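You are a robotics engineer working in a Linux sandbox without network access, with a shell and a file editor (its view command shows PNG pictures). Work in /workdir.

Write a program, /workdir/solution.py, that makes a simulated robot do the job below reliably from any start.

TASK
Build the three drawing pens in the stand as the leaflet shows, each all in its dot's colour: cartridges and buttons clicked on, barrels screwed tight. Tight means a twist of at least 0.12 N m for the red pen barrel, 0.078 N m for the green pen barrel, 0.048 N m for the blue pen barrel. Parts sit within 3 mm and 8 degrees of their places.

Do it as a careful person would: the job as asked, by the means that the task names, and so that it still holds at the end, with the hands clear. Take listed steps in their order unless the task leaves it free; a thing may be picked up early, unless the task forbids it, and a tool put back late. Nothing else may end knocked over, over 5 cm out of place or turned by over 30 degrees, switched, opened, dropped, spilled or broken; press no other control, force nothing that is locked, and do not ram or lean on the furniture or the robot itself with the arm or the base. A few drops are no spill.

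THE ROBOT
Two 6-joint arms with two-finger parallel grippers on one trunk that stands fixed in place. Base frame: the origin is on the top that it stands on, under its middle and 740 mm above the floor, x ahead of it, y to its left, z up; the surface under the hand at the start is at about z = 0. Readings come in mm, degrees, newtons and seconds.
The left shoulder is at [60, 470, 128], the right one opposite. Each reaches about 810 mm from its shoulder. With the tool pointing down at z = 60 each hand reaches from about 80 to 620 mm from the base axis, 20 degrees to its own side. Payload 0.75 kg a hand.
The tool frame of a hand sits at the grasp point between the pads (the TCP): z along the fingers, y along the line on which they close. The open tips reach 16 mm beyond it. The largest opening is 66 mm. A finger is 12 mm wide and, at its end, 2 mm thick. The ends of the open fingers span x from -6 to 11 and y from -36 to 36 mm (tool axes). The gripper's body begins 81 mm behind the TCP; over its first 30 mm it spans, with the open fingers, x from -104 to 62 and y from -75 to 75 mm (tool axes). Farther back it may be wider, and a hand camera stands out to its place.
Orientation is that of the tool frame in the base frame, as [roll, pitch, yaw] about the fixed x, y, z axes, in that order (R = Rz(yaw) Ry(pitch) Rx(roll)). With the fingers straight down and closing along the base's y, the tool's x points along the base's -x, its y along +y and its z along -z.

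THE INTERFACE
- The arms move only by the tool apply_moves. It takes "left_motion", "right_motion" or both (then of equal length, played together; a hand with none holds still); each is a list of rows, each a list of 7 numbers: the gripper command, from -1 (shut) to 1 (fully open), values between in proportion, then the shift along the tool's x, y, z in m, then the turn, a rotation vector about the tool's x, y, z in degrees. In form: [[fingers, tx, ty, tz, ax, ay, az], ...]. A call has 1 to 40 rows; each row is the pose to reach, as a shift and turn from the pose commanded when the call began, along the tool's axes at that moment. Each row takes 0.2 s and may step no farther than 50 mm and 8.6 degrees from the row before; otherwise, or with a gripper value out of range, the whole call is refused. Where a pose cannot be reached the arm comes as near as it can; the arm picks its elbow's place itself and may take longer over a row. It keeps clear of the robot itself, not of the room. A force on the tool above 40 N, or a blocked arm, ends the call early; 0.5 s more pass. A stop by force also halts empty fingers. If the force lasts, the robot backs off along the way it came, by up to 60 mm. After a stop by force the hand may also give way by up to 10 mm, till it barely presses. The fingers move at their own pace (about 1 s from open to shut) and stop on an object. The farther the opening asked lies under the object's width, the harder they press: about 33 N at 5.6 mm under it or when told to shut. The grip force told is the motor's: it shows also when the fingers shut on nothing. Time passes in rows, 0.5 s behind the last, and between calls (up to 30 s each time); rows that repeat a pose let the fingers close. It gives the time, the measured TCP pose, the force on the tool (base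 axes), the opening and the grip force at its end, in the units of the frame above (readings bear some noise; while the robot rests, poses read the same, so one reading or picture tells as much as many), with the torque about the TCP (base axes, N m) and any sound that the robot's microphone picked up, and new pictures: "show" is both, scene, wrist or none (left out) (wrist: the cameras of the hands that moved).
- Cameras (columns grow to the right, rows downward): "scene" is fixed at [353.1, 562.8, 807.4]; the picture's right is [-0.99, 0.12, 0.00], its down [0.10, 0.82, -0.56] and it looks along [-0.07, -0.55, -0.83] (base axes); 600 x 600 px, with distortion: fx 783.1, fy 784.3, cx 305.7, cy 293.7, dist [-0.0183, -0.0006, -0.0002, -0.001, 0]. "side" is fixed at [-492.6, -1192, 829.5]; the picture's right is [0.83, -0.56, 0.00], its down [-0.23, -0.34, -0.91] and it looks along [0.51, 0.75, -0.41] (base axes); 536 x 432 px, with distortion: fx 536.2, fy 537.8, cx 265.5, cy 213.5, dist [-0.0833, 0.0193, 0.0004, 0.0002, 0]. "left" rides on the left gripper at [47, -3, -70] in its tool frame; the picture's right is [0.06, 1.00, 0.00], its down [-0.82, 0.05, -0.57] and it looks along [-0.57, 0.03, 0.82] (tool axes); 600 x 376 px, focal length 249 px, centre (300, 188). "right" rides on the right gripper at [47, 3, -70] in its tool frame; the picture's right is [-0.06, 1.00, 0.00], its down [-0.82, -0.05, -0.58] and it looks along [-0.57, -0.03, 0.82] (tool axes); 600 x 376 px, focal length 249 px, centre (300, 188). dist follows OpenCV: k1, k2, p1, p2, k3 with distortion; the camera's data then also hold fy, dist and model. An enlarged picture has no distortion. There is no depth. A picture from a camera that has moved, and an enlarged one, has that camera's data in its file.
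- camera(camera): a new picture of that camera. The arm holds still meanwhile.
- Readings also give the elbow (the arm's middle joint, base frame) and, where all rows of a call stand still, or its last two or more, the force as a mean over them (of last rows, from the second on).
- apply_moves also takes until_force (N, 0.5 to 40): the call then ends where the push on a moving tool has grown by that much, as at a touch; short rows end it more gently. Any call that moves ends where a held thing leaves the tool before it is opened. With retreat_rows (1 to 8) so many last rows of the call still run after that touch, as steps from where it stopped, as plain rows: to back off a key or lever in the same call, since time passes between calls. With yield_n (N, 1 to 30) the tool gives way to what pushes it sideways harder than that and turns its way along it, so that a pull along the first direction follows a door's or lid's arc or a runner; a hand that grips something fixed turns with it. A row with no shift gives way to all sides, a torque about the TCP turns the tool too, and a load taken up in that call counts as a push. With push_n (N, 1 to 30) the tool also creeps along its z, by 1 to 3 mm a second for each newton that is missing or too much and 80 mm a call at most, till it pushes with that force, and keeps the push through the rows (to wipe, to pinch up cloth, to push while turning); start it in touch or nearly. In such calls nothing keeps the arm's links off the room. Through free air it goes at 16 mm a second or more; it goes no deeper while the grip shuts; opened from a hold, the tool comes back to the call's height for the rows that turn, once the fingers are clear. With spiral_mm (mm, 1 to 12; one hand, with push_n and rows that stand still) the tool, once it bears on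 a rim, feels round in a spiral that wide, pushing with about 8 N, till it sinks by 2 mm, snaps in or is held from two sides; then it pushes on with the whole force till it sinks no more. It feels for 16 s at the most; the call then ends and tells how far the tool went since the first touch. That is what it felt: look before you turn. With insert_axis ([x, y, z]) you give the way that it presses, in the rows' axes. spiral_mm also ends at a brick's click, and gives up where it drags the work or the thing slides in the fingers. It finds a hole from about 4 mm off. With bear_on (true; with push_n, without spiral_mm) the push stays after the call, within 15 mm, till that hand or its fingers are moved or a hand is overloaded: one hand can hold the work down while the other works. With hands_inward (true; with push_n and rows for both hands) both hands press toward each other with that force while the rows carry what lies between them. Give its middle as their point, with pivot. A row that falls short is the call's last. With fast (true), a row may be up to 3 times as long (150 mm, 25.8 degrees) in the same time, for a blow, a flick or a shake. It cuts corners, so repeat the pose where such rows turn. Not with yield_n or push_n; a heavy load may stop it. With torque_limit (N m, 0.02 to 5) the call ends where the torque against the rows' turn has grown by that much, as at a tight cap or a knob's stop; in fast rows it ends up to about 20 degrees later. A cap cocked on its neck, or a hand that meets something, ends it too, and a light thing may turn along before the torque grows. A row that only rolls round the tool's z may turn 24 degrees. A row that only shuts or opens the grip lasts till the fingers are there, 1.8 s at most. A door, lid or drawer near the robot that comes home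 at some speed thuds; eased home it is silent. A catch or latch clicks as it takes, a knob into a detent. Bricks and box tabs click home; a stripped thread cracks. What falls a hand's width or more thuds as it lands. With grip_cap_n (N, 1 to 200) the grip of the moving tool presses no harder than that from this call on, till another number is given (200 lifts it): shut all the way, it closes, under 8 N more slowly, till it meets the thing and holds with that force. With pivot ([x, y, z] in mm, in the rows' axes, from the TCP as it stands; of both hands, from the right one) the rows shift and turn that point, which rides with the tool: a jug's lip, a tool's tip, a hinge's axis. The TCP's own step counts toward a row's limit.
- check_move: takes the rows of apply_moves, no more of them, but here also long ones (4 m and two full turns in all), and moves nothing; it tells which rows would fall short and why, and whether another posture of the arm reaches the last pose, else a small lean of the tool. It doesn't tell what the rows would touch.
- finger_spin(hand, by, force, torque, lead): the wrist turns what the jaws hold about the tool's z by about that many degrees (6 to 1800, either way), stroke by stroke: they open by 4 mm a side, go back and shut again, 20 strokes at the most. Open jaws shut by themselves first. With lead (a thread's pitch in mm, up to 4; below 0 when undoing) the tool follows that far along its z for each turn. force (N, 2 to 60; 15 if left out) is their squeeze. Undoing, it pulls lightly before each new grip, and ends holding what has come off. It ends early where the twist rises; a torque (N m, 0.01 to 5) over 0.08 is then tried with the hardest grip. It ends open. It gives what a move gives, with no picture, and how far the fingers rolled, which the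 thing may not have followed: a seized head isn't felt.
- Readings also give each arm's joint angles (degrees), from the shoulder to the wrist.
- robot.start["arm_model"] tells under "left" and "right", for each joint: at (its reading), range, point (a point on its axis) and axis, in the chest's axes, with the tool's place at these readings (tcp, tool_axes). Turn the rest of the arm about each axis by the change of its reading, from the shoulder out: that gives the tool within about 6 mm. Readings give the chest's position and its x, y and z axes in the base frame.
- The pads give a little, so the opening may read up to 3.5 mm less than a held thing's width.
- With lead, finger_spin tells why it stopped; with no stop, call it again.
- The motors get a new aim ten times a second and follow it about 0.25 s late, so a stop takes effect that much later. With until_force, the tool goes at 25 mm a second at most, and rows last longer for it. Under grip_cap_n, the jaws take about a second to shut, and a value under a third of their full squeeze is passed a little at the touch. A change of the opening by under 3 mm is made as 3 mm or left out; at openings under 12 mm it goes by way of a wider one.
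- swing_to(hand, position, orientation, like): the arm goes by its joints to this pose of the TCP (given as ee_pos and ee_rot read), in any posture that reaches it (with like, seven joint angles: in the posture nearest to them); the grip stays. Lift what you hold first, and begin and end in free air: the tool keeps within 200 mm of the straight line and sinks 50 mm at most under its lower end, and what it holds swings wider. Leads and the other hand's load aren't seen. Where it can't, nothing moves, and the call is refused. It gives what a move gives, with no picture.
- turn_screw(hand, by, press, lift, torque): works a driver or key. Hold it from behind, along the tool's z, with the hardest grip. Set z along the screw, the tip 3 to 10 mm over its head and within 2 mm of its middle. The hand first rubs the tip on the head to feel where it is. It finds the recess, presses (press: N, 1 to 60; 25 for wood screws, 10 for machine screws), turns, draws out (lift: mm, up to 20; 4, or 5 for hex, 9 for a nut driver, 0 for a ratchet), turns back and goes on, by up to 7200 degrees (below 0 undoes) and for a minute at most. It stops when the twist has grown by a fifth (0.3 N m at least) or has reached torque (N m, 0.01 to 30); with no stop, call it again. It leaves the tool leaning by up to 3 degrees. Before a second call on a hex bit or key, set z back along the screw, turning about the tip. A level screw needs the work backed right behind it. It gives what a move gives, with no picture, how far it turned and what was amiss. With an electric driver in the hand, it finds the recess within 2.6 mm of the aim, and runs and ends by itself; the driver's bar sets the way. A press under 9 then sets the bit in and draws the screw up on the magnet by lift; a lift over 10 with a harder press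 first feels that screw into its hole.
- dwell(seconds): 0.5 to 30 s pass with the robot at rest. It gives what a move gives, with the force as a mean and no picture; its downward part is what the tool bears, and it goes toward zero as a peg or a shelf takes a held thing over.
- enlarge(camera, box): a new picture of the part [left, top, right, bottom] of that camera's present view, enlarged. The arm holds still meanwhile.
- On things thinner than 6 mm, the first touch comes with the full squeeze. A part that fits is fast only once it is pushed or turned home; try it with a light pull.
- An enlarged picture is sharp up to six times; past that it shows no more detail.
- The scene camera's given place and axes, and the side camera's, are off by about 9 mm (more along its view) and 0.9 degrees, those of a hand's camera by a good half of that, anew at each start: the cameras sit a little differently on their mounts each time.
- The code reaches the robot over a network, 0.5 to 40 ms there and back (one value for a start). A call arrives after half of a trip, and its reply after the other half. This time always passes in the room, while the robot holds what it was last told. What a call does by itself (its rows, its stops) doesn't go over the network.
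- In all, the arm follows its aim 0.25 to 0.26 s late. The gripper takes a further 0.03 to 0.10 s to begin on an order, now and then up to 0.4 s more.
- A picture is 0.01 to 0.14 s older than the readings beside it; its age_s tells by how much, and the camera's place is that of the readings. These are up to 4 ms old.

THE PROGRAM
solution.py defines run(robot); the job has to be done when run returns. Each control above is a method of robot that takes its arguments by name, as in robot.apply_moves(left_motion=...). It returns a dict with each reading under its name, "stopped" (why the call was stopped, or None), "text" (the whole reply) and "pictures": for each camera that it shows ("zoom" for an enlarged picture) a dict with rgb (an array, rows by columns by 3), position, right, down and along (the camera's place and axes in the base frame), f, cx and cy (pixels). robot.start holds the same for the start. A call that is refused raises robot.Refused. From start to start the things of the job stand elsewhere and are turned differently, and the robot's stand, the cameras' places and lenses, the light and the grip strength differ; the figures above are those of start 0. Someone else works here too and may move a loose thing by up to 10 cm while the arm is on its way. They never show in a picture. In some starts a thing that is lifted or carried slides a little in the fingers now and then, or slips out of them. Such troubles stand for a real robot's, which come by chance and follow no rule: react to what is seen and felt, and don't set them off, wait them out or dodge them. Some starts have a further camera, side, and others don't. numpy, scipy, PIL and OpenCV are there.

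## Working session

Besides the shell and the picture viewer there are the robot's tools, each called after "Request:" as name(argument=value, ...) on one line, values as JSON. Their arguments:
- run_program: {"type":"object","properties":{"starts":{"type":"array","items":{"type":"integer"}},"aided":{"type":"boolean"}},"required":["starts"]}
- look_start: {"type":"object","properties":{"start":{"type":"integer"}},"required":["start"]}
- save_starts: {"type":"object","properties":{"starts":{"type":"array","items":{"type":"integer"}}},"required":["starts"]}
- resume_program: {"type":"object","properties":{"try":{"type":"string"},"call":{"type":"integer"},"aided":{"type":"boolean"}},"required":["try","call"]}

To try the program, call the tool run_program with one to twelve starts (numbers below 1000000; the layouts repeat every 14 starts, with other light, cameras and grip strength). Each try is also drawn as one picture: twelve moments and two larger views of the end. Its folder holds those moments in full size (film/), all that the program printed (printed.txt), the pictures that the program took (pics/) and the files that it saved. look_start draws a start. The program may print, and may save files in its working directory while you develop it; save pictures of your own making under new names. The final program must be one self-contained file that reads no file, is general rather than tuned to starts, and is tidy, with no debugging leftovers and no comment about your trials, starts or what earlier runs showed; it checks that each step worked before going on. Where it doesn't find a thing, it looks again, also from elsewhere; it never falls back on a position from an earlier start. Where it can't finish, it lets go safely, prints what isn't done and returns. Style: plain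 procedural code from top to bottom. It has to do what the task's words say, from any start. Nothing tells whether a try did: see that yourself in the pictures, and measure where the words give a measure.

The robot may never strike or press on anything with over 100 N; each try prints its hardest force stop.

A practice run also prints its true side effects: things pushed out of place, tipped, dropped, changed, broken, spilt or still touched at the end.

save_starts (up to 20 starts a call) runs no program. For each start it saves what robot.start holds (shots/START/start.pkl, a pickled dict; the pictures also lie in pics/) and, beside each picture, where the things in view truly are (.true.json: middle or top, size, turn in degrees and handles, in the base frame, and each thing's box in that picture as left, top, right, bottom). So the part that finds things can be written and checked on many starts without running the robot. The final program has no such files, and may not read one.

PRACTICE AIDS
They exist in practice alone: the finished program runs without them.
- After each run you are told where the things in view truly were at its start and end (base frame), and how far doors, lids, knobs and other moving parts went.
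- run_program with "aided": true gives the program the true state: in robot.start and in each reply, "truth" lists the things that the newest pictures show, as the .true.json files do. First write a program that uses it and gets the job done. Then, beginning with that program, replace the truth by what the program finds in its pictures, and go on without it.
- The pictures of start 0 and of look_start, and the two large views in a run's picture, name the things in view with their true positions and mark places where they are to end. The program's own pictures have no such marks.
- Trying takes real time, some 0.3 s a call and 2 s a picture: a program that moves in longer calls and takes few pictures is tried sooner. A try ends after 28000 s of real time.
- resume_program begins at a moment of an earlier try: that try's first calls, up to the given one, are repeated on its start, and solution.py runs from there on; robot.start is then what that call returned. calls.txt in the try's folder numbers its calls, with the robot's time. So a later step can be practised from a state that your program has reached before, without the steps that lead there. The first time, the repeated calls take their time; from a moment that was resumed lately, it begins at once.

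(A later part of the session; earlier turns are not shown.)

```bash
cd /workdir; ls runs/002_start9 runs/002_start9/pics; head -c 2500 runs/002_start9/printed.txt; cat runs/002_start9/calls.txt; cat > mont.py <<'EOF'
import sys,glob
from PIL import Image,ImageDraw
def mont(files,out,cols=3,w=600,h=None,label=True):
    ims=[Image.open(f).convert('RGB') for f in files]
    if h is None: h=max(int(i.size[1]*w/i.size[0]) for i in ims)
    rows=(len(ims)+cols-1)//cols
    M=Image.new('RGB',(cols*w,rows*h))
    for k,(i,f) in enumerate(zip(ims,files)):
        s=min(w/i.size[0],h/i.size[1])
        i=i.resize((int(i.size[0]*s),int(i.size[1]*s)),Image.LANCZOS)
        if label: ImageDraw.Draw(i).text((3,3),f.split('/')[-1],fill=(255,255,0))
        M.paste(i,((k%cols)*w,(k//cols)*h))
    M.save(out)
if __name__=='__main__':
    mont(sys.argv[4:],sys.argv[1],int(sys.argv[2]),int(sys.argv[3]))
EOF
F=($(ls runs/002_start9/pics/*zoom*.png)); python3 mont.py v/a.png 3 600 ${F[@]:1:6}; python3 mont.py v/b.png 3 600 ${F[@]:8:6}
```

```text
runs/002_start9:
calls.txt
film
film.png
pics
printed.txt
solution.py

runs/002_start9/pics:
000_left.json
000_left.png
000_right.json
000_right.png
000_scene.json
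000_scene.png
000_side.json
000_side.png
001_zoom.json
001_zoom.png
002_zoom.json
002_zoom.png
003_zoom.json
003_zoom.png
004_zoom.json
004_zoom.png
005_zoom.json
005_zoom.png
006_zoom.json
006_zoom.png
007_zoom.json
007_zoom.png
008_zoom.json
008_zoom.png
009_zoom.json
009_zoom.png
010_zoom.json
010_zoom.png
011_zoom.json
011_zoom.png
012_zoom.json
012_zoom.png
013_zoom.json
013_zoom.png
014_zoom.json
014_zoom.png
['Refused', 'start']
[{'name': 'red nib unit', 'centre': [472.0, 93.0, 20.0], 'size': [15.0, 17.0, 55.0], 'yaw': -20.0, 'tilt': 90, 'foot_top_z': [12.0, 27.0]}, {'name': 'green nib unit', 'centre': [410.0, 145.0, 20.0], 'size': [15.0, 17.0, 55.0], 'yaw': -59.0, 'tilt': 90, 'foot_top_z': [12.0, 27.0]}, {'name': 'blue nib unit', 'centre': [256.0, 78.0, 20.0], 'size': [15.0, 17.0, 55.0], 'yaw': 162.0, 'tilt': 90, 'foot_top_z': [12.0, 27.0]}, {'name': 'red ink cartridge', 'centre': [395.0, 210.0, 40.0], 'size': [9.0, 9.0, 48.0], 'yaw': -90.0, 'tilt': 0, 'foot_top_z': [16.0, 64.0]}, {'name': 'red pen barrel', 'centre': [395.0, -130.0, 55.0], 'size': [14.0, 14.0, 78.0], 'yaw': -90.0, 'tilt': 0, 'foot_top_z': [16.0, 94.0]}, {'name': 'red end button', 'centre': [385.0, -296.0, 20.0], 'size': [14.0, 14.0, 15.0], 'yaw': 77.0, 'tilt': 0, 'foot_top_z': [12.0, 27.0]}, {'name': 'green ink cartridge', 'centre': [395.0, 320.0, 40.0], 'size': [9.0, 9.0, 48.0], 'yaw': -90.0, 'tilt': 0, 'foot_top_z': [16.0, 64.0]}, {'name': 'green pen barrel', 'centre': [395.0, -185.0, 55.0], 'size': [14.0, 14.0, 78.0], 'yaw': -90.0, 'tilt': 0, 'foot_top_z': [16.0, 94.0]}, {'name': 'green end button', 'centre': [284.0, -101.0, 20.0], 'size': [14.0, 14.0, 15.0], 'yaw': 83.0, 'tilt': 0, 'foot_top_z': [12.0, 27.0]}, {'name': 'blue ink cartridge', 'centre': [395.0, 265.0, 40.0], 'size': [9.0, 9.0, 48.0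], 'yaw': -90.0, 'tilt': 0, 'foot_top_z': [16.0, 64.0]}, {'name': 'blue pen barrel', 'centre': [395.0, -240.0, 55.0], 'size': [14.0, 14.0, 78.0], 'yaw': -90.0, 'tilt': 0, 'foot_top_z': [16.0, 94.0]}, {'name': 'blue end button', 'centre': [257.0, -228.0, 20.0], 'size': [14.0, 14.0, 15.0], 'yaw': 161.0, 'tilt': 0, 'foot_top_z': [12.0, 27.0]}]
1.81 times; it has an f, cx and cy of its own {'position': array([-102. ,  526.7,  796.3]), 'right': array([-0.7107, -0.7035,  0.    ]), 'down': array([-0.4865,  0.4915, -0.7223]), 'along': array([ 0.5081, -0.5134, -0.6915]), 'f': 1410.6, 'cx': 519.3, 'cy': 442.9, 'age_s': 0.064, 'rgb': (600, 600, 3)}
5.43 times; it has an f, cx and cy of its own {'position': array([-102. ,  526.7,  796.3]), 'right': array([-0.7107, -0.7035,  0.    ]), 'down': array([-0.4865,  0.4915, -0.7223]), 'along': array([ 0.5081, -0.5134, -0.6915]), 'f': 4228.9, 'cx': 1500.5, 'cy': 618.9, 'age_s': 0.084, 'rgb': (600, 600, 3)}
5.45 times; it has an f, cx and cy of its own {'position': array([-102. ,  526.7,  796.3]), 'right': array([-0.7107, -0.7035,  0.    ]), 'down': array([-0.4865,  0.41 0.0 s enlarge
2 0.1 s enlarge
3 0.1 s enlarge
4 0.1 s enlarge
5 0.1 s enlarge
6 0.1 s enlarge
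7 0.1 s enlarge
8 0.2 s enlarge
9 0.2 s enlarge
10 0.2 s enlarge
11 0.2 s enlarge
12 0.2 s enlarge
13 0.3 s enlarge
14 0.3 s enlarge
```

View /workdir/v/a.png

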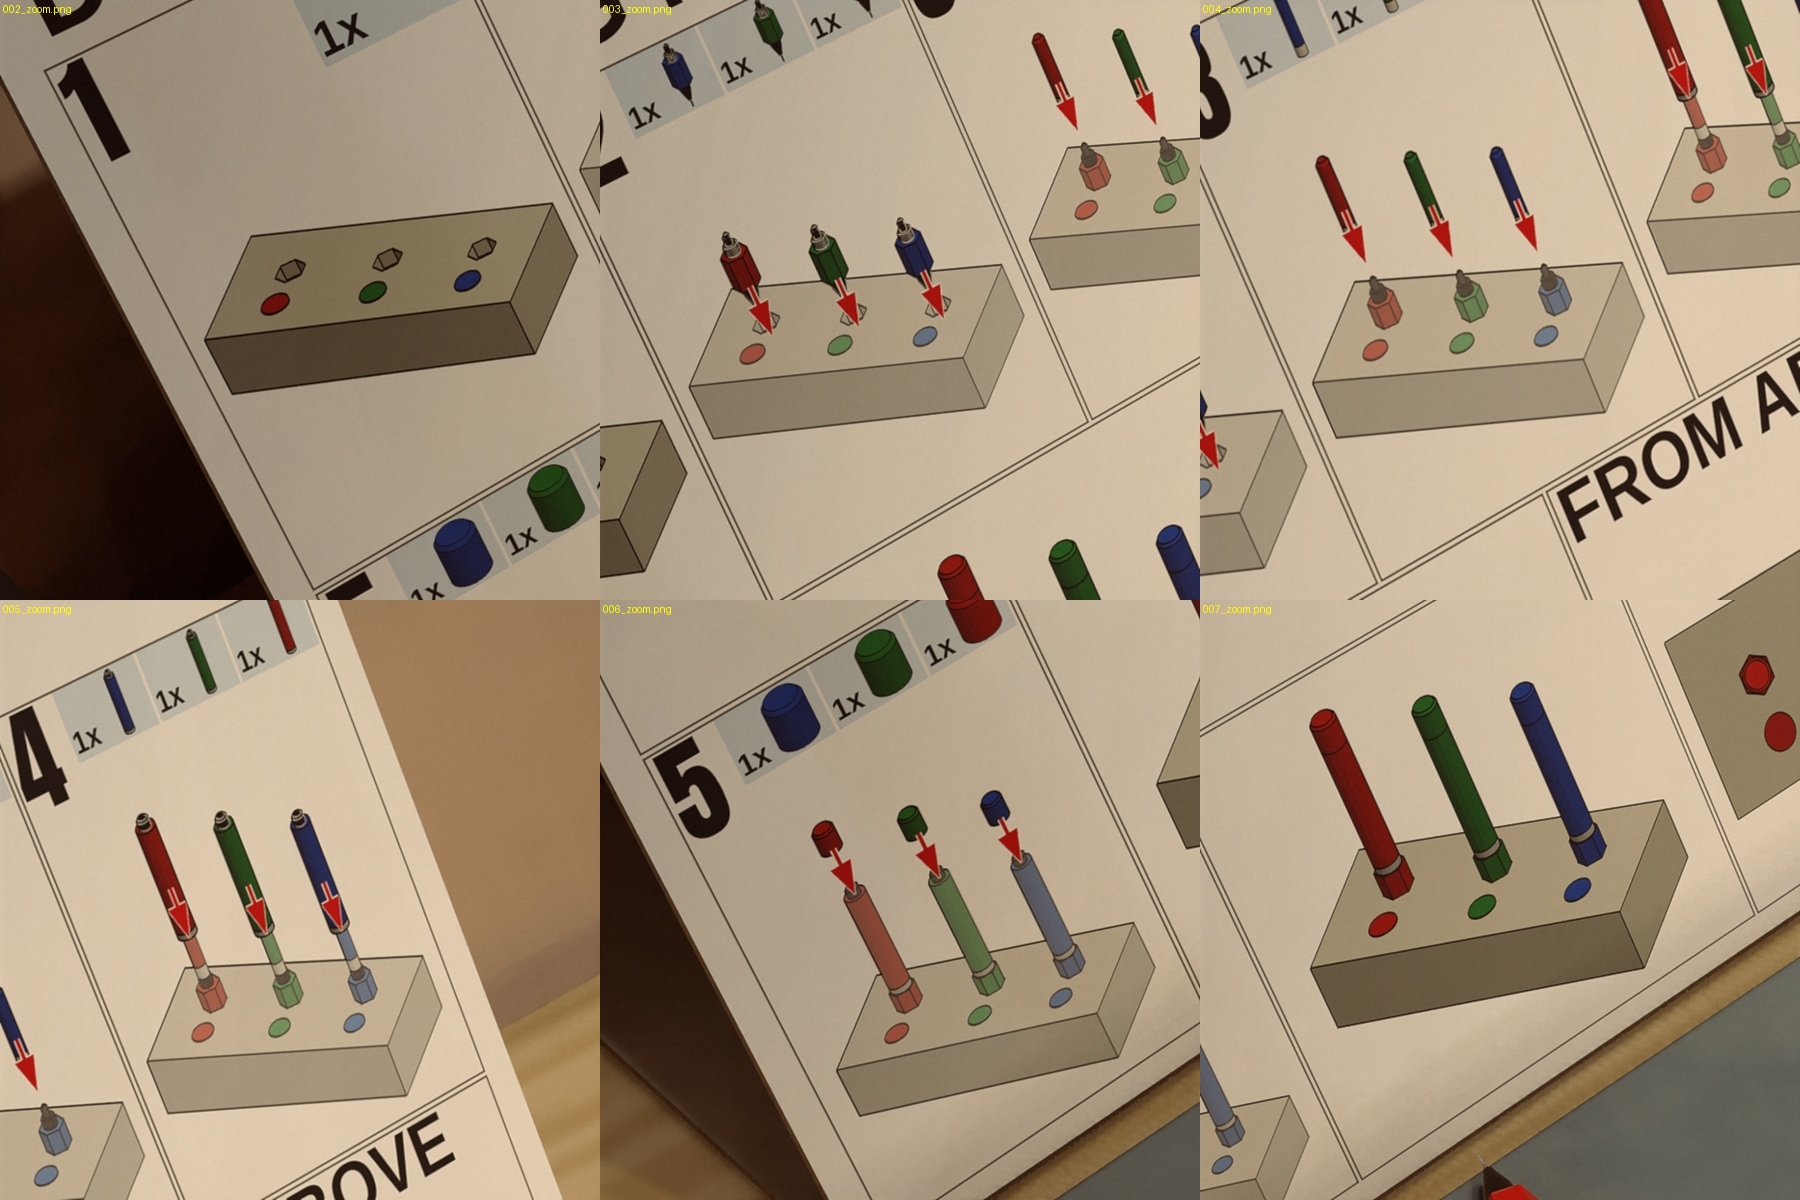

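View /workdir/v/b.png

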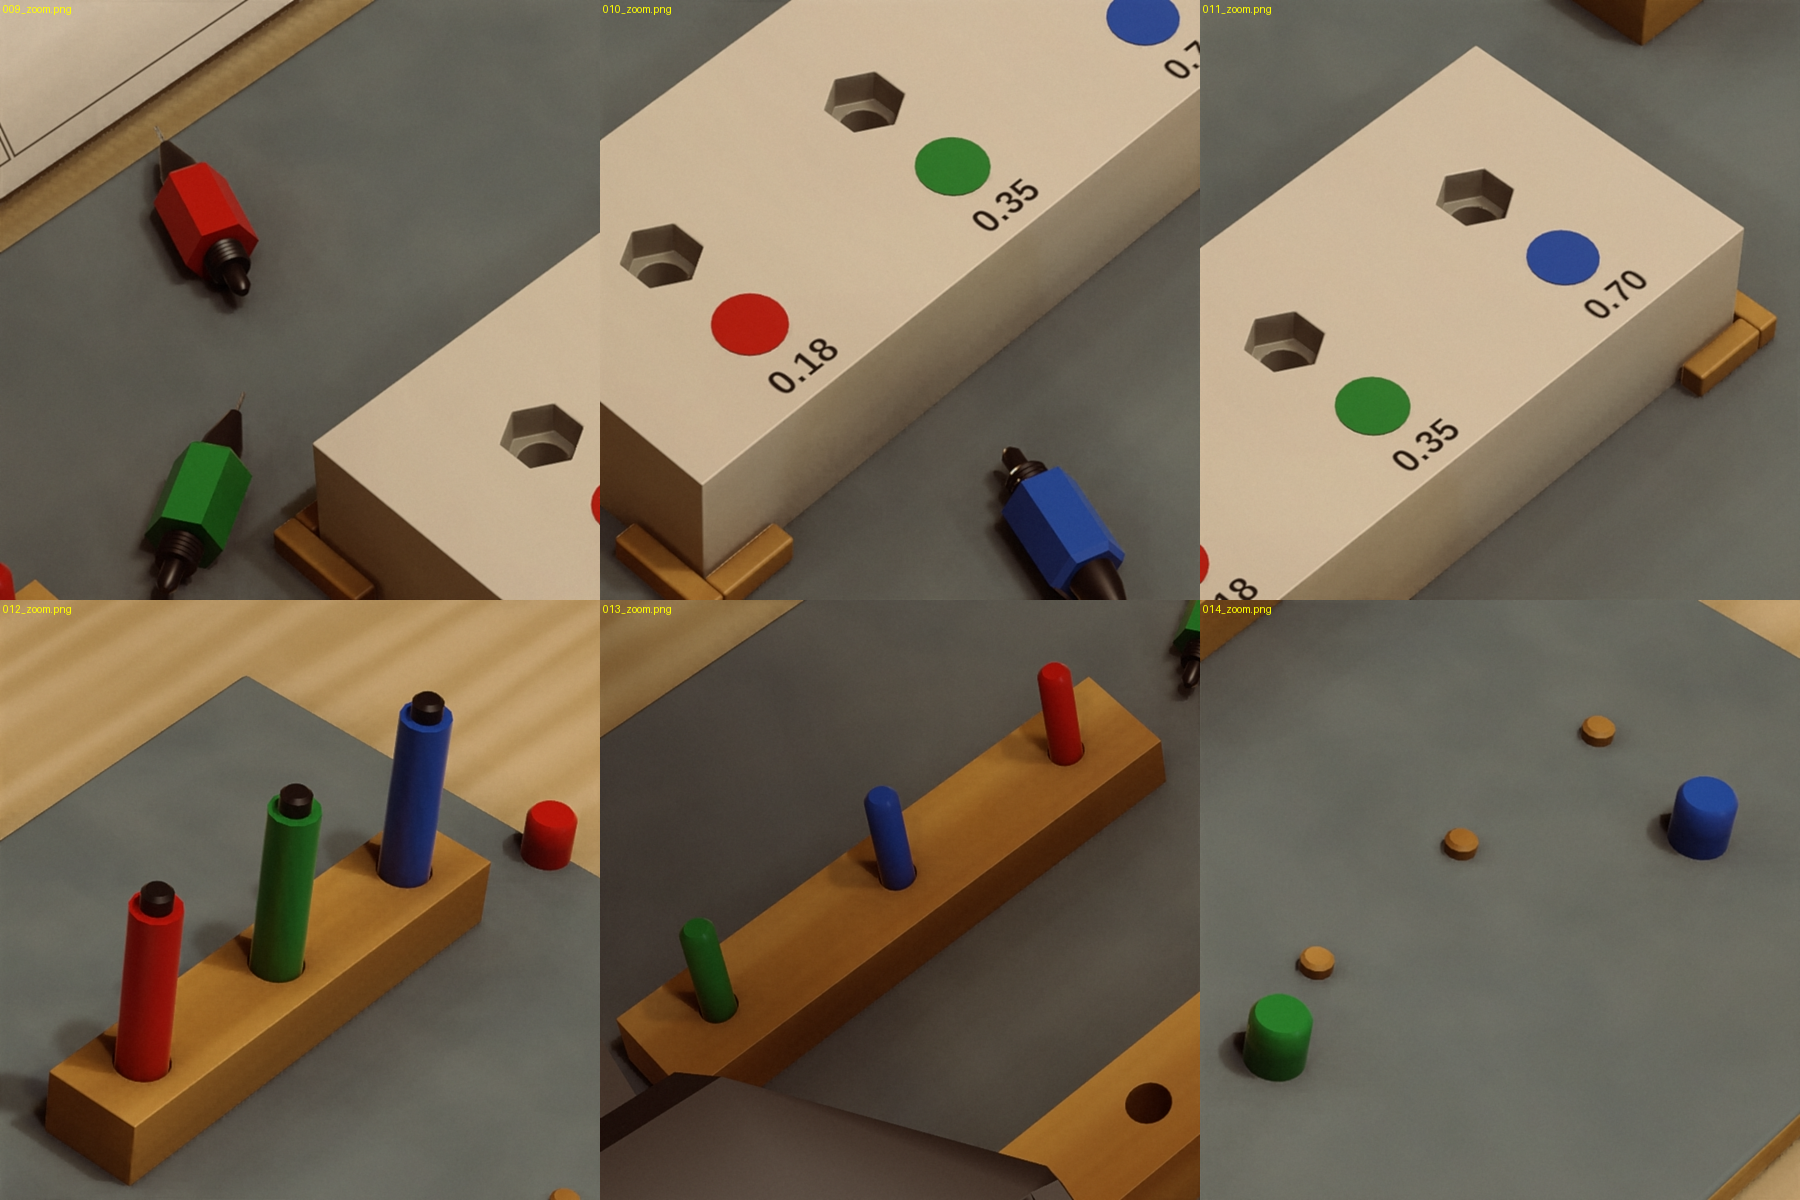

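```bash
cd /workdir; cat > solution.py <<'EOF'
import numpy as np, pickle, os, time
from scipy.spatial.transform import Rotation as Rot
np.set_printoptions(precision=2,suppress=True,linewidth=200)
def run(robot):
    print(os.getcwd(), os.listdir('.'))
    S={'r':robot.start}
    log=[]
    def pose(h):
        r=S['r']; return np.array(r[h+'_ee_pos']),Rot.from_euler('xyz',r[h+'_ee_rot'],degrees=True).as_matrix()
    def rel(h,d,rv=(0,0,0),g=1,n=None,hold=0,tag='',**k):
        p,R=pose(h)
        dt=R.T@np.array(d,float); rt=R.T@np.array(rv,float)
        n=n or int(max(1,np.ceil(np.linalg.norm(dt)/30),np.ceil(np.linalg.norm(rt)/8)))
        rows=[[g,*(dt*(i+1)/n/1000),*(rt*(i+1)/n)] for i in range(n)]
        rows+=[rows[-1]]*hold
        r=robot.apply_moves(**{h+'_motion':rows},**k)
        S['r']=r
        q,Q=pose(h)
        print(tag,'t%.1f'%r['time_s'],'cmd',np.array(d,float),np.array(rv,float),'got',q-p,Rot.from_matrix(Q@R.T).as_rotvec(degrees=True),'at',q,r[h+'_ee_rot'],'F',r[h+'_force'],r[h+'_moment'],r['stopped'])
        log.append({k:v for k,v in r.items() if k!='pictures'})
        return r
    h='right'
    t0=time.time()
    r=rel(h,[0,0,0]); print(r['text'])
    rel(h,[-60,0,20])
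    rel(h,[0,500,0])
    rel(h,[0,0,-100],show='both')
    r=robot.dwell(seconds=2); S['r']=r; print(r['text'])
    for ax in range(3):
        for sg in (1,-1):
            for i in range(8):
                d=np.zeros(3); d[ax]=sg
                rel(h,d)
    for ax in range(3):
        for sg in (1,-1):
            for i in range(4):
                d=np.zeros(3); d[ax]=sg
                rel(h,[0,0,0],d)
    r=rel(h,[0,0,0],g=-1,show='wrist'); print(r['text'])
    print(r['pictures']['right'].keys())
    r=robot.enlarge(camera='right',box=[200,100,400,300])
    print({k:v for k,v in r.items() if k!='pictures'})
    r=rel(h,[0,0,0],g=-0.5,show='wrist'); print(r['text'])
    r=robot.enlarge(camera='right',box=[200,100,400,300])
    print(robot.check_move(right_motion=[[1,0,0,0,0,45,0],[1,0,0,0,0,-45,0],[1,0,0,0,0,0,170],[1,0,0,0,0,0,-170]]))
    print(time.time()-t0)
    pickle.dump(log,open('log.pkl','wb'))
EOF
```

```text
(no output)
```

Request:
run_program(starts=[9])

```text
start 9: the program ran to its end; ended at 63 s after 82 calls; force stops 0; side effects: none; picture: runs/003_start9/film.png
truly, at the start (base frame, mm): red nib unit middle [472.0, 93.0, 20.0], turned -20.0 degrees; green nib unit middle [410.0, 145.0, 20.0], turned -59.0 degrees; blue nib unit middle [256.0, 78.0, 20.0], turned 162.0 degrees; red ink cartridge middle [395.0, 210.0, 40.0], turned -90.0 degrees; red pen barrel middle [395.0, -130.0, 55.0], turned -90.0 degrees; red end button middle [385.0, -296.0, 20.0], turned 77.0 degrees; green ink cartridge middle [395.0, 320.0, 40.0], turned -90.0 degrees; green pen barrel middle [395.0, -185.0, 55.0], turned -90.0 degrees; green end button middle [284.0, -101.0, 20.0], turned 83.0 degrees; blue ink cartridge middle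 [395.0, 265.0, 40.0], turned -90.0 degrees; blue pen barrel middle [395.0, -240.0, 55.0], turned -90.0 degrees; blue end button middle [257.0, -228.0, 20.0], turned 161.0 degrees
truly, at the end (base frame, mm): red nib unit middle [472.0, 93.0, 20.0], turned -20.0 degrees; green nib unit middle [410.0, 145.0, 20.0], turned -59.0 degrees; blue nib unit middle [256.0, 78.0, 20.0], turned 162.0 degrees; red ink cartridge middle [395.0, 210.0, 40.0], turned -90.0 degrees; red pen barrel middle [395.0, -130.0, 55.0], turned -90.0 degrees; red end button middle [385.0, -296.0, 20.0], turned 77.0 degrees; green ink cartridge middle [395.0, 320.0, 40.0], turned -90.0 degrees; green pen barrel middle [395.0, -185.0, 55.0], turned -90.0 degrees; green end button middle [284.0, -101.0, 20.0], turned 83.0 degrees; blue ink cartridge middle [395.0, 265.0, 40.0], turned -90.0 degrees; blue pen barrel middle [395.0, -240.0, 55.0], turned -90.0 degrees; blue end button middle [257.0, -228.0, 20.0], turned 161.0 degrees; pen stand middle [345.0, 40.0, 30.0], turned -90.0 degrees; pen parts board middle [345.0, 40.0, 19.0], turned -90.0 degrees; drawing pen set leaflet middle [614.0, 9.0, 133.0], turned -89.0 degrees
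.] [0. 0. 0.] got [-0.1  0.1  0.5] [ 0.  -0.1 -0.4] at [336.7 -21.8 111.1] [-178.2, -0.8, -179.9] F [-1.3, -1.5, -2.9] [-0.05, 0.0, 0.0] None
time_s: 62.4
left_ee_pos: [337.3, 436.6, 300.8]
left_ee_rot: [179.9, -0.6, -180.0]
left_force: [-0.4, 0.3, -0.3]
left_mean force: [-0.2, 0.34, -0.07]
left_moment: [-0.02, 0.01, 0.0]
left_opening: 66.0
left_finger_force: 0.1
left_joint angles: [6.9, -13.3, 0.0, 90.4, -0.1, 103.5, 6.9]
left_elbow: [49.1, 471.0, 433.9]
right_ee_pos: [336.7, -21.8, 111.1]
right_ee_rot: [-178.2, -0.8, -179.9]
right_force: [-1.3, -1.5, -2.9]
right_mean force: [-1.51, -2.87, -3.42]
right_moment: [-0.05, 0.0, 0.0]
right_opening: 0.0
right_finger_force: 23.3
right_joint angles: [58.4, 38.7, 0.0, 54.0, -0.2, 89.2, 58.2]
right_elbow: [182.9, -270.9, 325.0]
right joints allow a turn about the tool's z of: [110.0, -230.0]
chest position: [0.0, -0.0, 128.0]
chest axes: [[1.0, 0.0, 0.0], [0.0, 1.0, 0.0], [0.0, 0.0, 1.0]]
dict_keys(['position', 'right', 'down', 'along', 'f', 'cx', 'cy', 'age_s', 'rgb'])
{'stopped': None, 'text': '1.88 times; it has an f, cx and cy of its own', '1.88 times; it has an f, cx and cy of its own': ''}
 t63.4 cmd [0. 0. 0.] [0. 0. 0.] got [0.1 0.2 0.1] [ 0.1  0.  -0. ] at [336.8 -21.6 111.2] [-178.3, -0.8, -179.9] F [7.2, 10.5, 1.0] [-0.24, 0.13, 0.02] None
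time_s: 63.4
left_ee_pos: [337.3, 436.6, 300.8]
left_ee_rot: [179.9, -0.6, -180.0]
left_force: [-0.4, -0.1, -0.6]
left_mean force: [-0.06, -0.17, -0.23]
left_moment: [-0.03, -0.03, 0.02]
left_opening: 66.0
left_finger_force: 0.1
left_joint angles: [6.9, -13.3, 0.0, 90.4, -0.1, 103.5, 6.9]
left_elbow: [49.1, 471.0, 433.9]
right_ee_pos: [336.8, -21.6, 111.2]
right_ee_rot: [-178.3, -0.8, -179.9]
right_force: [7.2, 10.5, 1.0]
right_mean force: [4.78, 7.23, 0.21]
right_moment: [-0.24, 0.13, 0.02]
right_opening: 16.1
right_finger_force: 0.0
right_joint angles: [58.4, 38.7, 0.0, 54.0, -0.2, 89.2, 58.2]
right_elbow: [182.9, -270.9, 325.0]
right joints allow a turn about the tool's z of: [110.0, -230.0]
chest position: [0.0, -0.0, 128.0]
chest axes: [[1.0, 0.0, 0.0], [0.0, 1.0, 0.0], [0.0, 0.0, 1.0]]
{'stopped': None, 'text': 'right hand would fall short: row 1, 2, 3, 4 (row 1: the arm is stretched; short by 1.0 mm and 19.0 degrees; another posture of the arm reaches the last pose)', 'right hand would fall short': 'row 1, 2, 3, 4 (row 1: the arm is stretched; short by 1.0 mm and 19.0 degrees; another posture of the arm reaches the last pose)', 'pictures': {}}
61.028987407684326
```

```bash
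cd /workdir; D=$(ls -d runs/* | tail -1); ls $D $D/pics; cut -c1-260 $D/printed.txt | grep -v "^left_\|^chest"
```

```text
runs/003_start9:
calls.txt
film
film.png
log.pkl
pics
printed.txt
solution.py

runs/003_start9/pics:
000_left.json
000_left.png
000_right.json
000_right.png
000_scene.json
000_scene.png
000_side.json
000_side.png
005_right.json
005_right.png
005_scene.json
005_scene.png
088_right.json
088_right.png
090_zoom.json
090_zoom.png
091_right.json
091_right.png
092_zoom.json
092_zoom.png
/workdir/runs/003_start9 ['.link', 'solution.py', 'printed.txt', 'pics']
 t0.7 cmd [0. 0. 0.] [0. 0. 0.] got [-0.1  0.   0.1] [0. 0. 0.] at [ 395.4 -469.3  203.5] [-180.0, -0.8, -179.8] F [-3.6, -0.6, -2.9] [-0.03, -0.22, 0.01] None
time_s: 0.7
right_ee_pos: [395.4, -469.3, 203.5]
right_ee_rot: [-180.0, -0.8, -179.8]
right_force: [-3.6, -0.6, -2.9]
right_mean force: [-2.98, -0.1, -1.6]
right_moment: [-0.03, -0.22, 0.01]
right_opening: 66.0
right_finger_force: 0.0
right_joint angles: [0.1, -3.8, 0.0, 99.1, 0.0, 85.5, -0.1]
right_elbow: [100.1, -470.0, 431.1]
right joints allow a turn about the tool's z of: [170.0, -170.0]
 t1.9 cmd [-60.   0.  20.] [0. 0. 0.] got [-57.2  -0.4  20.3] [ 0.  -0.2 -0. ] at [ 338.2 -469.7  223.8] [-180.0, -0.6, -179.8] F [8.4, -1.1, 2.6] [0.01, -0.29, 0.02] None
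 t5.7 cmd [  0. 500.   0.] [0. 0. 0.] got [ -0.9 448.6  -3.7] [-0.9  -0.2   0.21] at [337.3 -21.1 220.1] [-179.1, -0.4, -179.6] F [-3.8, -4.4, 1.2] [0.23, -0.14, 0.02] None
 t7.0 cmd [   0.    0. -100.] [0. 0. 0.] got [   0.6    1.5 -110.5] [-1.1   0.59 -0.19] at [337.9 -19.6 109.6] [-178.0, -1.0, -179.8] F [12.2, 18.8, 1.2] [-0.19, 0.09, 0.01] None
time_s: 9.6
right_ee_pos: [337.1, -19.6, 109.1]
right_ee_rot: [-178.0, -1.0, -179.8]
right_force: [11.0, 17.9, 0.9]
right_mean force: [11.77, 18.58, 1.76]
right_moment: [-0.23, 0.12, 0.01]
right_opening: 66.0
right_finger_force: 0.1
right_joint angles: [58.5, 39.6, 0.0, 52.8, -0.1, 89.9, 58.2]
right_elbow: [184.1, -268.0, 320.9]
 t10.3 cmd [1. 0. 0.] [0. 0. 0.] got [0.  0.  0.1] [0. 0. 0.] at [337.1 -19.6 109.2] [-178.0, -1.0, -179.8] F [9.9, 16.4, 1.6] [-0.22, 0.1, 0.01] None
 t11.0 cmd [1. 0. 0.] [0. 0. 0.] got [0.2 0.3 0.1] [ 0.1  0.  -0. ] at [337.3 -19.3 109.3] [-178.1, -1.0, -179.8] F [7.8, 13.0, 1.5] [-0.22, 0.1, 0.0] None
 t11.7 cmd [1. 0. 0.] [0. 0. 0.] got [0.2 0.2 0.1] [ 0.1 -0.1 -0. ] at [337.5 -19.1 109.4] [-178.2, -0.9, -179.8] F [1.1, 3.3, -2.3] [0.12, -0.1, -0.02] None
 t12.4 cmd [1. 0. 0.] [0. 0. 0.] got [ 0.5 -0.1  1.4] [0. 0. 0.] at [338.  -19.2 110.8] [-178.2, -0.9, -179.8] F [-3.6, -6.5, -4.8] [0.21, -0.16, -0.03] None
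 t13.1 cmd [1. 0. 0.] [0. 0. 0.] got [ 1.3 -0.6  0.5] [ 0.1  0.  -0. ] at [339.3 -19.8 111.3] [-178.3, -0.9, -179.8] F [-4.4, -6.5, -5.2] [0.24, -0.17, -0.01] None
 t13.8 cmd [1. 0. 0.] [0. 0. 0.] got [0.5 0.  0.4] [0. 0. 0.] at [339.8 -19.8 111.7] [-178.3, -0.9, -179.8] F [-4.9, -7.5, -4.4] [0.19, -0.13, -0.04] None
 t14.5 cmd [1. 0. 0.] [0. 0. 0.] got [ 1.4 -0.6  1.1] [ 0.1 -0.1 -0. ] at [341.2 -20.4 112.8] [-178.4, -0.8, -179.8] F [-5.4, -8.2, -4.3] [0.25, -0.2, 0.01] None
 t15.2 cmd [1. 0. 0.] [0. 0. 0.] got [0.8 0.6 1.5] [ 0.1 -0.1 -0. ] at [342.  -19.8 114.3] [-178.5, -0.7, -179.8] F [-6.5, -9.8, -4.5] [0.22, -0.17, -0.02] None
 t15.9 cmd [-1.  0.  0.] [0. 0. 0.] got [0.2 0.1 0.1] [ 0.1  0.  -0. ] at [342.2 -19.7 114.4] [-178.6, -0.7, -179.8] F [6.0, 10.8, 2.5] [-0.21, 0.14, 0.03] None
 t16.6 cmd [-1.  0.  0.] [0. 0. 0.] got [-0.1 -0.2 -0.3] [0. 0. 0.] at [342.1 -19.9 114.1] [-178.6, -0.7, -179.8] F [8.2, 13.4, 2.8] [-0.13, 0.08, 0.01] None
 t17.4 cmd [-1.  0.  0.] [0. 0. 0.] got [0. 0. 0.] [0. 0. 0.] at [342.1 -19.9 114.1] [-178.6, -0.7, -179.8] F [8.2, 12.6, 3.2] [-0.15, 0.06, -0.05] None
 t18.1 cmd [-1.  0.  0.] [0. 0. 0.] got [-0.9 -1.9 -4.5] [-0.4   0.3   0.01] at [341.2 -21.8 109.6] [-178.2, -1.0, -179.8] F [11.4, 16.1, 2.7] [-0.24, 0.16, -0.03] None
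 t18.8 cmd [-1.  0.  0.] [0. 0. 0.] got [-0.6 -0.6 -2.6] [-0.2 -0.   0. ] at [340.6 -22.4 107. ] [-178.0, -1.0, -179.8] F [12.0, 18.9, 1.8] [-0.24, 0.15, 0.03] None
 t19.5 cmd [-1.  0.  0.] [0. 0. 0.] got [-0.9  0.4  0.2] [-0.   0.1  0. ] at [339.7 -22.  107.2] [-178.0, -1.1, -179.8] F [11.0, 16.3, 1.5] [-0.13, 0.05, 0.06] None
 t20.2 cmd [-1.  0.  0.] [0. 0. 0.] got [-1.5  0.  -1.1] [0. 0. 0.] at [338.2 -22.  106.1] [-178.0, -1.1, -179.8] F [13.3, 19.9, 0.7] [-0.24, 0.14, 0.02] None
 t20.9 cmd [-1.  0.  0.] [0. 0. 0.] got [-1.1  0.3  0.5] [0. 0. 0.] at [337.1 -21.7 106.6] [-178.0, -1.1, -179.8] F [12.7, 20.6, 0.2] [-0.25, 0.12, 0.03] None
 t21.6 cmd [0. 1. 0.] [0. 0. 0.] got [-0.8  0.1  0. ] [0. 0. 0.] at [336.3 -21.6 106.6] [-178.0, -1.1, -179.8] F [2.8, 1.6, -4.8] [0.2, -0.16, 0.02] None
 t22.3 cmd [0. 1. 0.] [0. 0. 0.] got [-0.3  0.3  1. ] [-0.1 -0.   0. ] at [336.  -21.3 107.6] [-177.9, -1.1, -179.8] F [-0.9, -1.7, -5.1] [0.26, -0.17, 0.01] None
 t23.0 cmd [0. 1. 0.] [0. 0. 0.] got [0.7 1.3 4.1] [ 0.4  -0.2  -0.01] at [336.7 -20.  111.7] [-178.3, -0.9, -179.8] F [-3.6, -6.9, -4.4] [0.21, -0.17, 0.03] None
 t23.7 cmd [0. 1. 0.] [0. 0. 0.] got [-0.5  0.6  0.6] [ 0.  -0.1  0. ] at [336.2 -19.4 112.3] [-178.3, -0.8, -179.8] F [-4.6, -7.9, -5.4] [0.15, -0.14, 0.03] None
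 t24.4 cmd [0. 1. 0.] [0. 0. 0.] got [1.1 2.1 5.4] [ 0.6  -0.3  -0.01] at [337.3 -17.3 117.7] [-178.9, -0.5, -179.8] F [-8.9, -14.2, -4.2] [0.2, -0.15, 0.02] None
 t25.2 cmd [0. 1. 0.] [0. 0. 0.] got [0.  1.  1.9] [ 0.2 -0.1 -0. ] at [337.3 -16.3 119.6] [-179.1, -0.4, -179.8] F [-10.7, -16.9, -4.1] [0.24, -0.18, 0.02] None
 t25.9 cmd [0. 1. 0.] [0. 0. 0.] got [-0.3  1.2  0. ] [-0.1 -0.   0. ] at [337.  -15.1 119.6] [-179.0, -0.4, -179.8] F [-9.8, -16.5, -4.0] [0.24, -0.17, 0.03] None
 t26.6 cmd [0. 1. 0.] [0. 0. 0.] got [ 0.2  1.1 -0.3] [0. 0. 0.] at [337.2 -14.  119.3] [-179.0, -0.4, -179.8] F [-9.9, -16.2, -4.2] [0.24, -0.15, 0.03] None
 t27.3 cmd [ 0. -1.  0.] [0. 0. 0.] got [0.1 0.  0. ] [ 0.1  0.  -0. ] at [337.3 -14.  119.3] [-179.1, -0.4, -179.8] F [-4.0, -7.4, -0.7] [0.04, 0.0, 0.01] None
 t28.0 cmd [ 0. -1.  0.] [0. 0. 0.] got [-0.4  0.2 -0.7] [-0.1 -0.   0. ] at [336.9 -13.8 118.6] [-179.0, -0.4, -179.8] F [4.5, 7.9, 3.8] [-0.24, 0.16, -0.01] None
 t28.7 cmd [ 0. -1.  0.] [0. 0. 0.] got [-0.6 -1.2 -3.1] [-0.3  0.2  0. ] at [336.3 -15.  115.5] [-178.7, -0.6, -179.8] F [7.2, 10.8, 3.3] [-0.22, 0.14, -0.01] None
 t29.4 cmd [ 0. -1.  0.] [0. 0. 0.] got [-0.2 -0.9 -2.1] [-0.2  0.1  0. ] at [336.1 -15.9 113.4] [-178.5, -0.7, -179.8] F [8.3, 13.2, 3.7] [-0.24, 0.14, 0.0] None
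 t30.1 cmd [ 0. -1.  0.] [0. 0. 0.] got [-1.  -1.4 -4.1] [-0.3  0.2  0. ] at [335.1 -17.3 109.3] [-178.2, -0.9, -179.8] F [9.9, 18.7, 2.4] [-0.27, 0.15, 0.0] None
 t30.8 cmd [ 0. -1.  0.] [0. 0. 0.] got [ 0.  -0.1 -0.2] [-0.1  0.1  0. ] at [335.1 -17.4 109.1] [-178.1, -1.0, -179.8] F [10.1, 17.8, 1.3] [-0.22, 0.14, 0.0] None
 t31.5 cmd [ 0. -1.  0.] [0. 0. 0.] got [ 0.2 -0.8 -1.1] [-0.1 -0.   0. ] at [335.3 -18.2 108. ] [-178.0, -1.0, -179.8] F [11.6, 19.4, 1.6] [-0.23, 0.11, -0.04] None
 t32.2 cmd [ 0. -1.  0.] [0. 0. 0.] got [ 0.6 -1.  -0.8] [-0.   0.1  0. ] at [335.9 -19.2 107.2] [-178.0, -1.1, -179.8] F [10.9, 19.4, 0.4] [-0.12, 0.05, 0.04] None
 t33.0 cmd [0. 0. 1.] [0. 0. 0.] got [0.  0.  0.2] [0. 0. 0.] at [335.9 -19.2 107.4] [-178.0, -1.1, -179.8] F [10.6, 17.7, -0.2] [-0.05, -0.02, -0.03] None
 t33.7 cmd [0. 0. 1.] [0. 0. 0.] got [ 0.  -0.2  0.2] [0. 0. 0.] at [335.9 -19.4 107.6] [-178.0, -1.1, -179.8] F [7.3, 12.1, -0.8] [0.24, -0.16, -0.04] None
 t34.4 cmd [0. 0. 1.] [0. 0. 0.] got [-0.5 -0.7  0.3] [-0.2  0.1  0. ] at [335.4 -20.1 107.9] [-177.8, -1.2, -179.8] F [5.7, 8.9, -3.2] [0.27, -0.13, -0.03] None
 t35.1 cmd [0. 0. 1.] [0. 0. 0.] got [-0.5 -0.5  1. ] [-0.2  0.1  0. ] at [334.9 -20.6 108.9] [-177.6, -1.3, -179.8] F [0.3, 0.7, -5.6] [0.25, -0.16, 0.02] None
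 t35.8 cmd [0. 0. 1.] [0. 0. 0.] got [0.1 0.1 0.3] [ 0.1 -0.1 -0. ] at [335.  -20.5 109.2] [-177.7, -1.2, -179.8] F [1.1, 1.7, -5.6] [0.22, -0.2, -0.04] None
 t36.6 cmd [0. 0. 1.] [0. 0. 0.] got [0.3 0.5 2.4] [ 0.1  0.  -0. ] at [335.3 -20.  111.6] [-177.8, -1.2, -179.8] F [1.2, 3.2, -3.6] [0.13, -0.12, 0.01] None
 t37.3 cmd [0. 0. 1.] [0. 0. 0.] got [0.  0.  0.2] [0. 0. 0.] at [335.3 -20.  111.8] [-177.8, -1.2, -179.8] F [2.1, 4.8, -4.1] [0.19, -0.16, -0.01] None
 t38.0 cmd [0. 0. 1.] [0. 0. 0.] got [-0.2 -0.5  0.8] [0. 0. 0.] at [335.1 -20.5 112.6] [-177.8, -1.2, -179.8] F [0.1, -0.3, -6.8] [0.23, -0.14, -0.01] None
 t38.7 cmd [ 0.  0. -1.] [0. 0. 0.] got [0.1 0.1 0.3] [0. 0. 0.] at [335.2 -20.4 112.9] [-177.8, -1.2, -179.8] F [2.7, 6.7, -3.5] [0.06, -0.05, -0.03] None
 t39.4 cmd [ 0.  0. -1.] [0. 0. 0.] got [0.2 0.1 0.4] [0. 0. 0.] at [335.4 -20.3 113.3] [-177.8, -1.2, -179.8] F [5.7, 9.8, -2.0] [-0.09, 0.04, -0.03] None
 t40.1 cmd [ 0.  0. -1.] [0. 0. 0.] got [0.2 0.6 0.1] [ 0.2 -0.1 -0. ] at [335.6 -19.7 113.4] [-178.0, -1.1, -179.8] F [8.9, 15.4, 1.3] [-0.24, 0.1, -0.01] None
 t40.9 cmd [ 0.  0. -1.] [0. 0. 0.] got [ 0.   0.1 -0.7] [ 0.1 -0.1 -0. ] at [335.6 -19.6 112.7] [-178.1, -1.0, -179.8] F [11.6, 20.0, 1.9] [-0.23, 0.12, -0.05] None
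 t41.6 cmd [ 0.  0. -1.] [0. 0. 0.] got [ 0.3 -0.2 -1.6] [0. 0. 0.] at [335.9 -19.8 111.1] [-178.1, -1.0, -179.8] F [11.4, 18.1, 2.0] [-0.25, 0.15, -0.03] None
 t42.3 cmd [ 0.  0. -1.] [0. 0. 0.] got [-0.2  0.1 -0.5] [0. 0. 0.] at [335.7 -19.7 110.6] [-178.1, -1.0, -179.8] F [11.1, 18.5, 3.1] [-0.25, 0.1, -0.02] None
 t43.0 cmd [ 0.  0. -1.] [0. 0. 0.] got [-0.1 -0.5 -1.1] [0. 0. 0.] at [335.6 -20.2 109.5] [-178.1, -1.0, -179.8] F [11.5, 19.6, 1.2] [-0.21, 0.14, -0.03] None
 t43.7 cmd [ 0.  0. -1.] [0. 0. 0.] got [ 0.1  0.  -1.2] [0. 0. 0.] at [335.7 -20.2 108.3] [-178.1, -1.0, -179.8] F [11.2, 19.7, 2.0] [-0.26, 0.14, -0.02] None
 t44.4 cmd [0. 0. 0.] [1. 0. 0.] got [-0.2  0.  -0.7] [ 0.8  -0.2  -0.01] at [335.5 -20.2 107.6] [-178.9, -0.8, -179.8] F [12.0, 19.5, 1.8] [-0.26, 0.04, -0.02] None
 t45.1 cmd [0. 0. 0.] [1. 0. 0.] got [ 0.3 -0.8  0.2] [ 1.2   0.1  -0.02] at [335.8 -21.  107.8] [179.9, -0.9, -179.8] F [12.1, 18.9, 1.2] [-0.22, 0.02, 0.04] None
 t45.8 cmd [0. 0. 0.] [1. 0. 0.] got [-0.4  1.3 -0.6] [ 1.1   0.   -0.02] at [335.4 -19.7 107.2] [178.8, -0.9, -179.8] F [11.2, 19.8, 0.9] [-0.24, 0.07, -0.04] None
 t46.5 cmd [0. 0. 0.] [1. 0. 0.] got [ 0.7 -0.3  0.3] [ 0.8  -0.1  -0.01] at [336.1 -20.  107.5] [178.0, -0.8, -179.8] F [11.0, 19.1, 1.5] [-0.28, 0.05, -0.02] None
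 t47.2 cmd [0. 0. 0.] [-1.  0.  0.] got [-0.7 -2.4  0.4] [-0.6   0.2   0.01] at [335.4 -22.4 107.9] [178.6, -1.0, -179.8] F [-1.5, -2.1, -5.5] [0.24, -0.06, 0.0] None
 t48.0 cmd [0. 0. 0.] [-1.  0.  0.] got [1.2 0.2 7. ] [-0.1 -0.3  0. ] at [336.6 -22.2 114.9] [178.7, -0.7, -179.8] F [-6.9, -11.8, -3.7] [0.24, -0.08, 0.04] None
 t48.7 cmd [0. 0. 0.] [-1.  0.  0.] got [-0.1 -0.7  2.5] [-1.1  -0.2   0.01] at [336.5 -22.9 117.4] [179.8, -0.5, -179.8] F [-9.0, -14.7, -3.7] [0.26, -0.02, 0.03] None
 t49.4 cmd [0. 0. 0.] [-1.  0.  0.] got [ 0.1 -0.7  1.5] [-0.8  -0.    0.01] at [336.6 -23.6 118.9] [-179.4, -0.5, -179.8] F [-9.3, -15.5, -3.7] [0.27, -0.06, 0.0] None
 t50.1 cmd [0. 0. 0.] [0. 1. 0.] got [-0.5  1.  -1. ] [-0.3  0.5  0. ] at [336.1 -22.6 117.9] [-179.1, -1.0, -179.8] F [-10.3, -15.5, -3.6] [0.18, -0.22, 0.01] None
 t50.8 cmd [0. 0. 0.] [0. 1. 0.] got [-0.2  0.8  1.2] [ 0.1  1.  -0. ] at [335.9 -21.8 119.1] [-179.2, -2.0, -179.8] F [-10.6, -14.9, -3.7] [0.16, -0.21, -0.04] None
 t51.5 cmd [0. 0. 0.] [0. 1. 0.] got [0.2 0.3 0.1] [-0.2   1.2  -0.09] at [336.1 -21.5 119.2] [-179.0, -3.2, -179.9] F [-9.7, -16.1, -2.9] [0.17, -0.23, -0.06] None
 t52.2 cmd [0. 0. 0.] [0. 1. 0.] got [-0.8  0.5 -0.3] [ 0.1   1.   -0.01] at [335.3 -21.  118.9] [-179.1, -4.2, -179.9] F [-9.7, -16.0, -3.9] [0.13, -0.2, -0.04] None
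 t52.9 cmd [0. 0. 0.] [ 0. -1.  0.] got [ 2.4 -0.5 -0.5] [-0.1  -0.6   0.01] at [337.7 -21.5 118.4] [-179.0, -3.6, -179.9] F [-0.4, -1.0, 0.9] [0.0, 0.11, 0.02] None
 t53.6 cmd [0. 0. 0.] [ 0. -1.  0.] got [-0.6  0.4 -6.7] [-0.4  -0.8   0.02] at [337.1 -21.1 111.7] [-178.6, -2.8, -179.9] F [9.3, 14.3, 3.4] [-0.14, 0.2, 0.04] None
 t54.5 cmd [0. 0. 0.] [ 0. -1.  0.] got [ 1.  -0.8 -4.8] [-0.4  -0.7   0.02] at [338.1 -21.9 106.9] [-178.2, -2.1, -179.9] F [12.9, 19.3, 1.2] [-0.14, 0.2, -0.01] None
 t55.2 cmd [0. 0. 0.] [ 0. -1.  0.] got [0.  0.  0.3] [ 0.1 -0.8  0.1] at [338.1 -21.9 107.2] [-178.3, -1.3, -179.8] F [12.2, 19.2, 1.6] [-0.16, 0.17, 0.04] None
 t56.0 cmd [0. 0. 0.] [0. 0. 1.] got [-1.  0.  0.] [-0.1 -0.4  0.7] at [337.1 -21.9 107.2] [-178.2, -0.9, -179.1] F [12.5, 20.0, 1.4] [-0.17, 0.23, -0.09] None
 t56.7 cmd [0. 0. 0.] [0. 0. 1.] got [-0.6 -0.7  0.2] [-0.2  0.2  0.9] at [336.5 -22.6 107.4] [-178.0, -1.1, -178.2] F [0.7, 0.6, -4.4] [0.23, -0.15, 0.01] None
 t57.4 cmd [0. 0. 0.] [0. 0. 1.] got [0.1 0.2 0.2] [0.1 0.  0.9] at [336.6 -22.4 107.6] [-178.1, -1.1, -177.3] F [5.2, 9.7, -1.9] [-0.1, 0.16, -0.04] None
 t58.1 cmd [0. 0. 0.] [0. 0. 1.] got [0.  0.1 0.2] [ 0.  -0.   1.1] at [336.6 -22.3 107.8] [-178.1, -1.1, -176.2] F [6.6, 9.9, -1.3] [-0.22, 0.22, -0.04] None
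 t58.8 cmd [0. 0. 0.] [ 0.  0. -1.] got [0.5 0.2 0.3] [ 0.11 -0.09 -0.5 ] at [337.1 -22.1 108.1] [-178.2, -1.0, -176.7] F [2.4, 2.9, -4.4] [0.18, -0.11, 0.0] None
 t59.5 cmd [0. 0. 0.] [ 0.  0. -1.] got [-0.3 -0.2  1.9] [ 0.  0. -1.] at [336.8 -22.3 110. ] [-178.2, -1.0, -177.7] F [-2.1, -4.1, -6.0] [0.21, -0.2, 0.02] None
 t60.2 cmd [0. 0. 0.] [ 0.  0. -1.] got [0.  0.3 0.3] [ 0.  -0.1 -0.9] at [336.8 -22.  110.3] [-178.2, -0.9, -178.6] F [-2.1, -4.0, -3.2] [0.05, -0.08, 0.0] None
 t60.9 cmd [0. 0. 0.] [ 0.  0. -1.] got [0.  0.1 0.3] [ 0.  -0.  -0.9] at [336.8 -21.9 110.6] [-178.2, -0.9, -179.5] F [-3.3, -5.9, -4.8] [0.18, -0.16, 0.05] None
 t62.4 cmd [0. 0. 0.] [0. 0. 0.] got [-0.1  0.1  0.5] [ 0.  -0.1 -0.4] at [336.7 -21.8 111.1] [-178.2, -0.8, -179.9] F [-1.3, -1.5, -2.9] [-0.05, 0.0, 0.0] None
time_s: 62.4
right_ee_pos: [336.7, -21.8, 111.1]
right_ee_rot: [-178.2, -0.8, -179.9]
right_force: [-1.3, -1.5, -2.9]
right_mean force: [-1.51, -2.87, -3.42]
right_moment: [-0.05, 0.0, 0.0]
right_opening: 0.0
right_finger_force: 23.3
right_joint angles: [58.4, 38.7, 0.0, 54.0, -0.2, 89.2, 58.2]
right_elbow: [182.9, -270.9, 325.0]
right joints allow a turn about the tool's z of: [110.0, -230.0]
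dict_keys(['position', 'right', 'down', 'along', 'f', 'cx', 'cy', 'age_s', 'rgb'])
{'stopped': None, 'text': '1.88 times; it has an f, cx and cy of its own', '1.88 times; it has an f, cx and cy of its own': ''}
 t63.4 cmd [0. 0. 0.] [0. 0. 0.] got [0.1 0.2 0.1] [ 0.1  0.  -0. ] at [336.8 -21.6 111.2] [-178.3, -0.8, -179.9] F [7.2, 10.5, 1.0] [-0.24, 0.13, 0.02] None
time_s: 63.4
right_ee_pos: [336.8, -21.6, 111.2]
right_ee_rot: [-178.3, -0.8, -179.9]
right_force: [7.2, 10.5, 1.0]
right_mean force: [4.78, 7.23, 0.21]
right_moment: [-0.24, 0.13, 0.02]
right_opening: 16.1
right_finger_force: 0.0
right_joint angles: [58.4, 38.7, 0.0, 54.0, -0.2, 89.2, 58.2]
right_elbow: [182.9, -270.9, 325.0]
right joints allow a turn about the tool's z of: [110.0, -230.0]
{'stopped': None, 'text': 'right hand would fall short: row 1, 2, 3, 4 (row 1: the arm is stretched; short by 1.0 mm and 19.0 degrees; another posture of the arm reaches the last pose)', 'right hand would fall short': 'row 1, 2, 3, 4 (row 1: the arm is stretch
61.028987407684326
```

```bash
cd /workdir; P=runs/003_start9/pics; python3 mont.py v/a.png 3 600 $P/005_right.png $P/088_right.png $P/091_right.png $P/005_scene.png $P/090_zoom.png $P/092_zoom.png; cat $P/090_zoom.json; python3 -c "
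import json,glob
for s in range(14):
    for f in sorted(glob.glob(f'shots/{s}/pics/000_*e.json')):
        j=json.load(open(f)); print(s,f[-10:-5],j['position'],j['along'],j['f'],j['dist'], j['model'])
"
```

```text
{"position": [290.8, -18.7, 181.6], "right": [0.0565, 0.9978, -0.0335], "down": [0.8256, -0.0279, 0.5636], "along": [0.5614, -0.0595, -0.8254], "f": 468.7, "cx": 300.0, "cy": 165.4, "age_s": 0.053}Traceback (most recent call last):
  File "<string>", line 5, in <module>
    j=json.load(open(f)); print(s,f[-10:-5],j['position'],j['along'],j['f'],j['dist'], j['model'])
                                            ~^^^^^^^^^^^^
KeyError: 'position'
```

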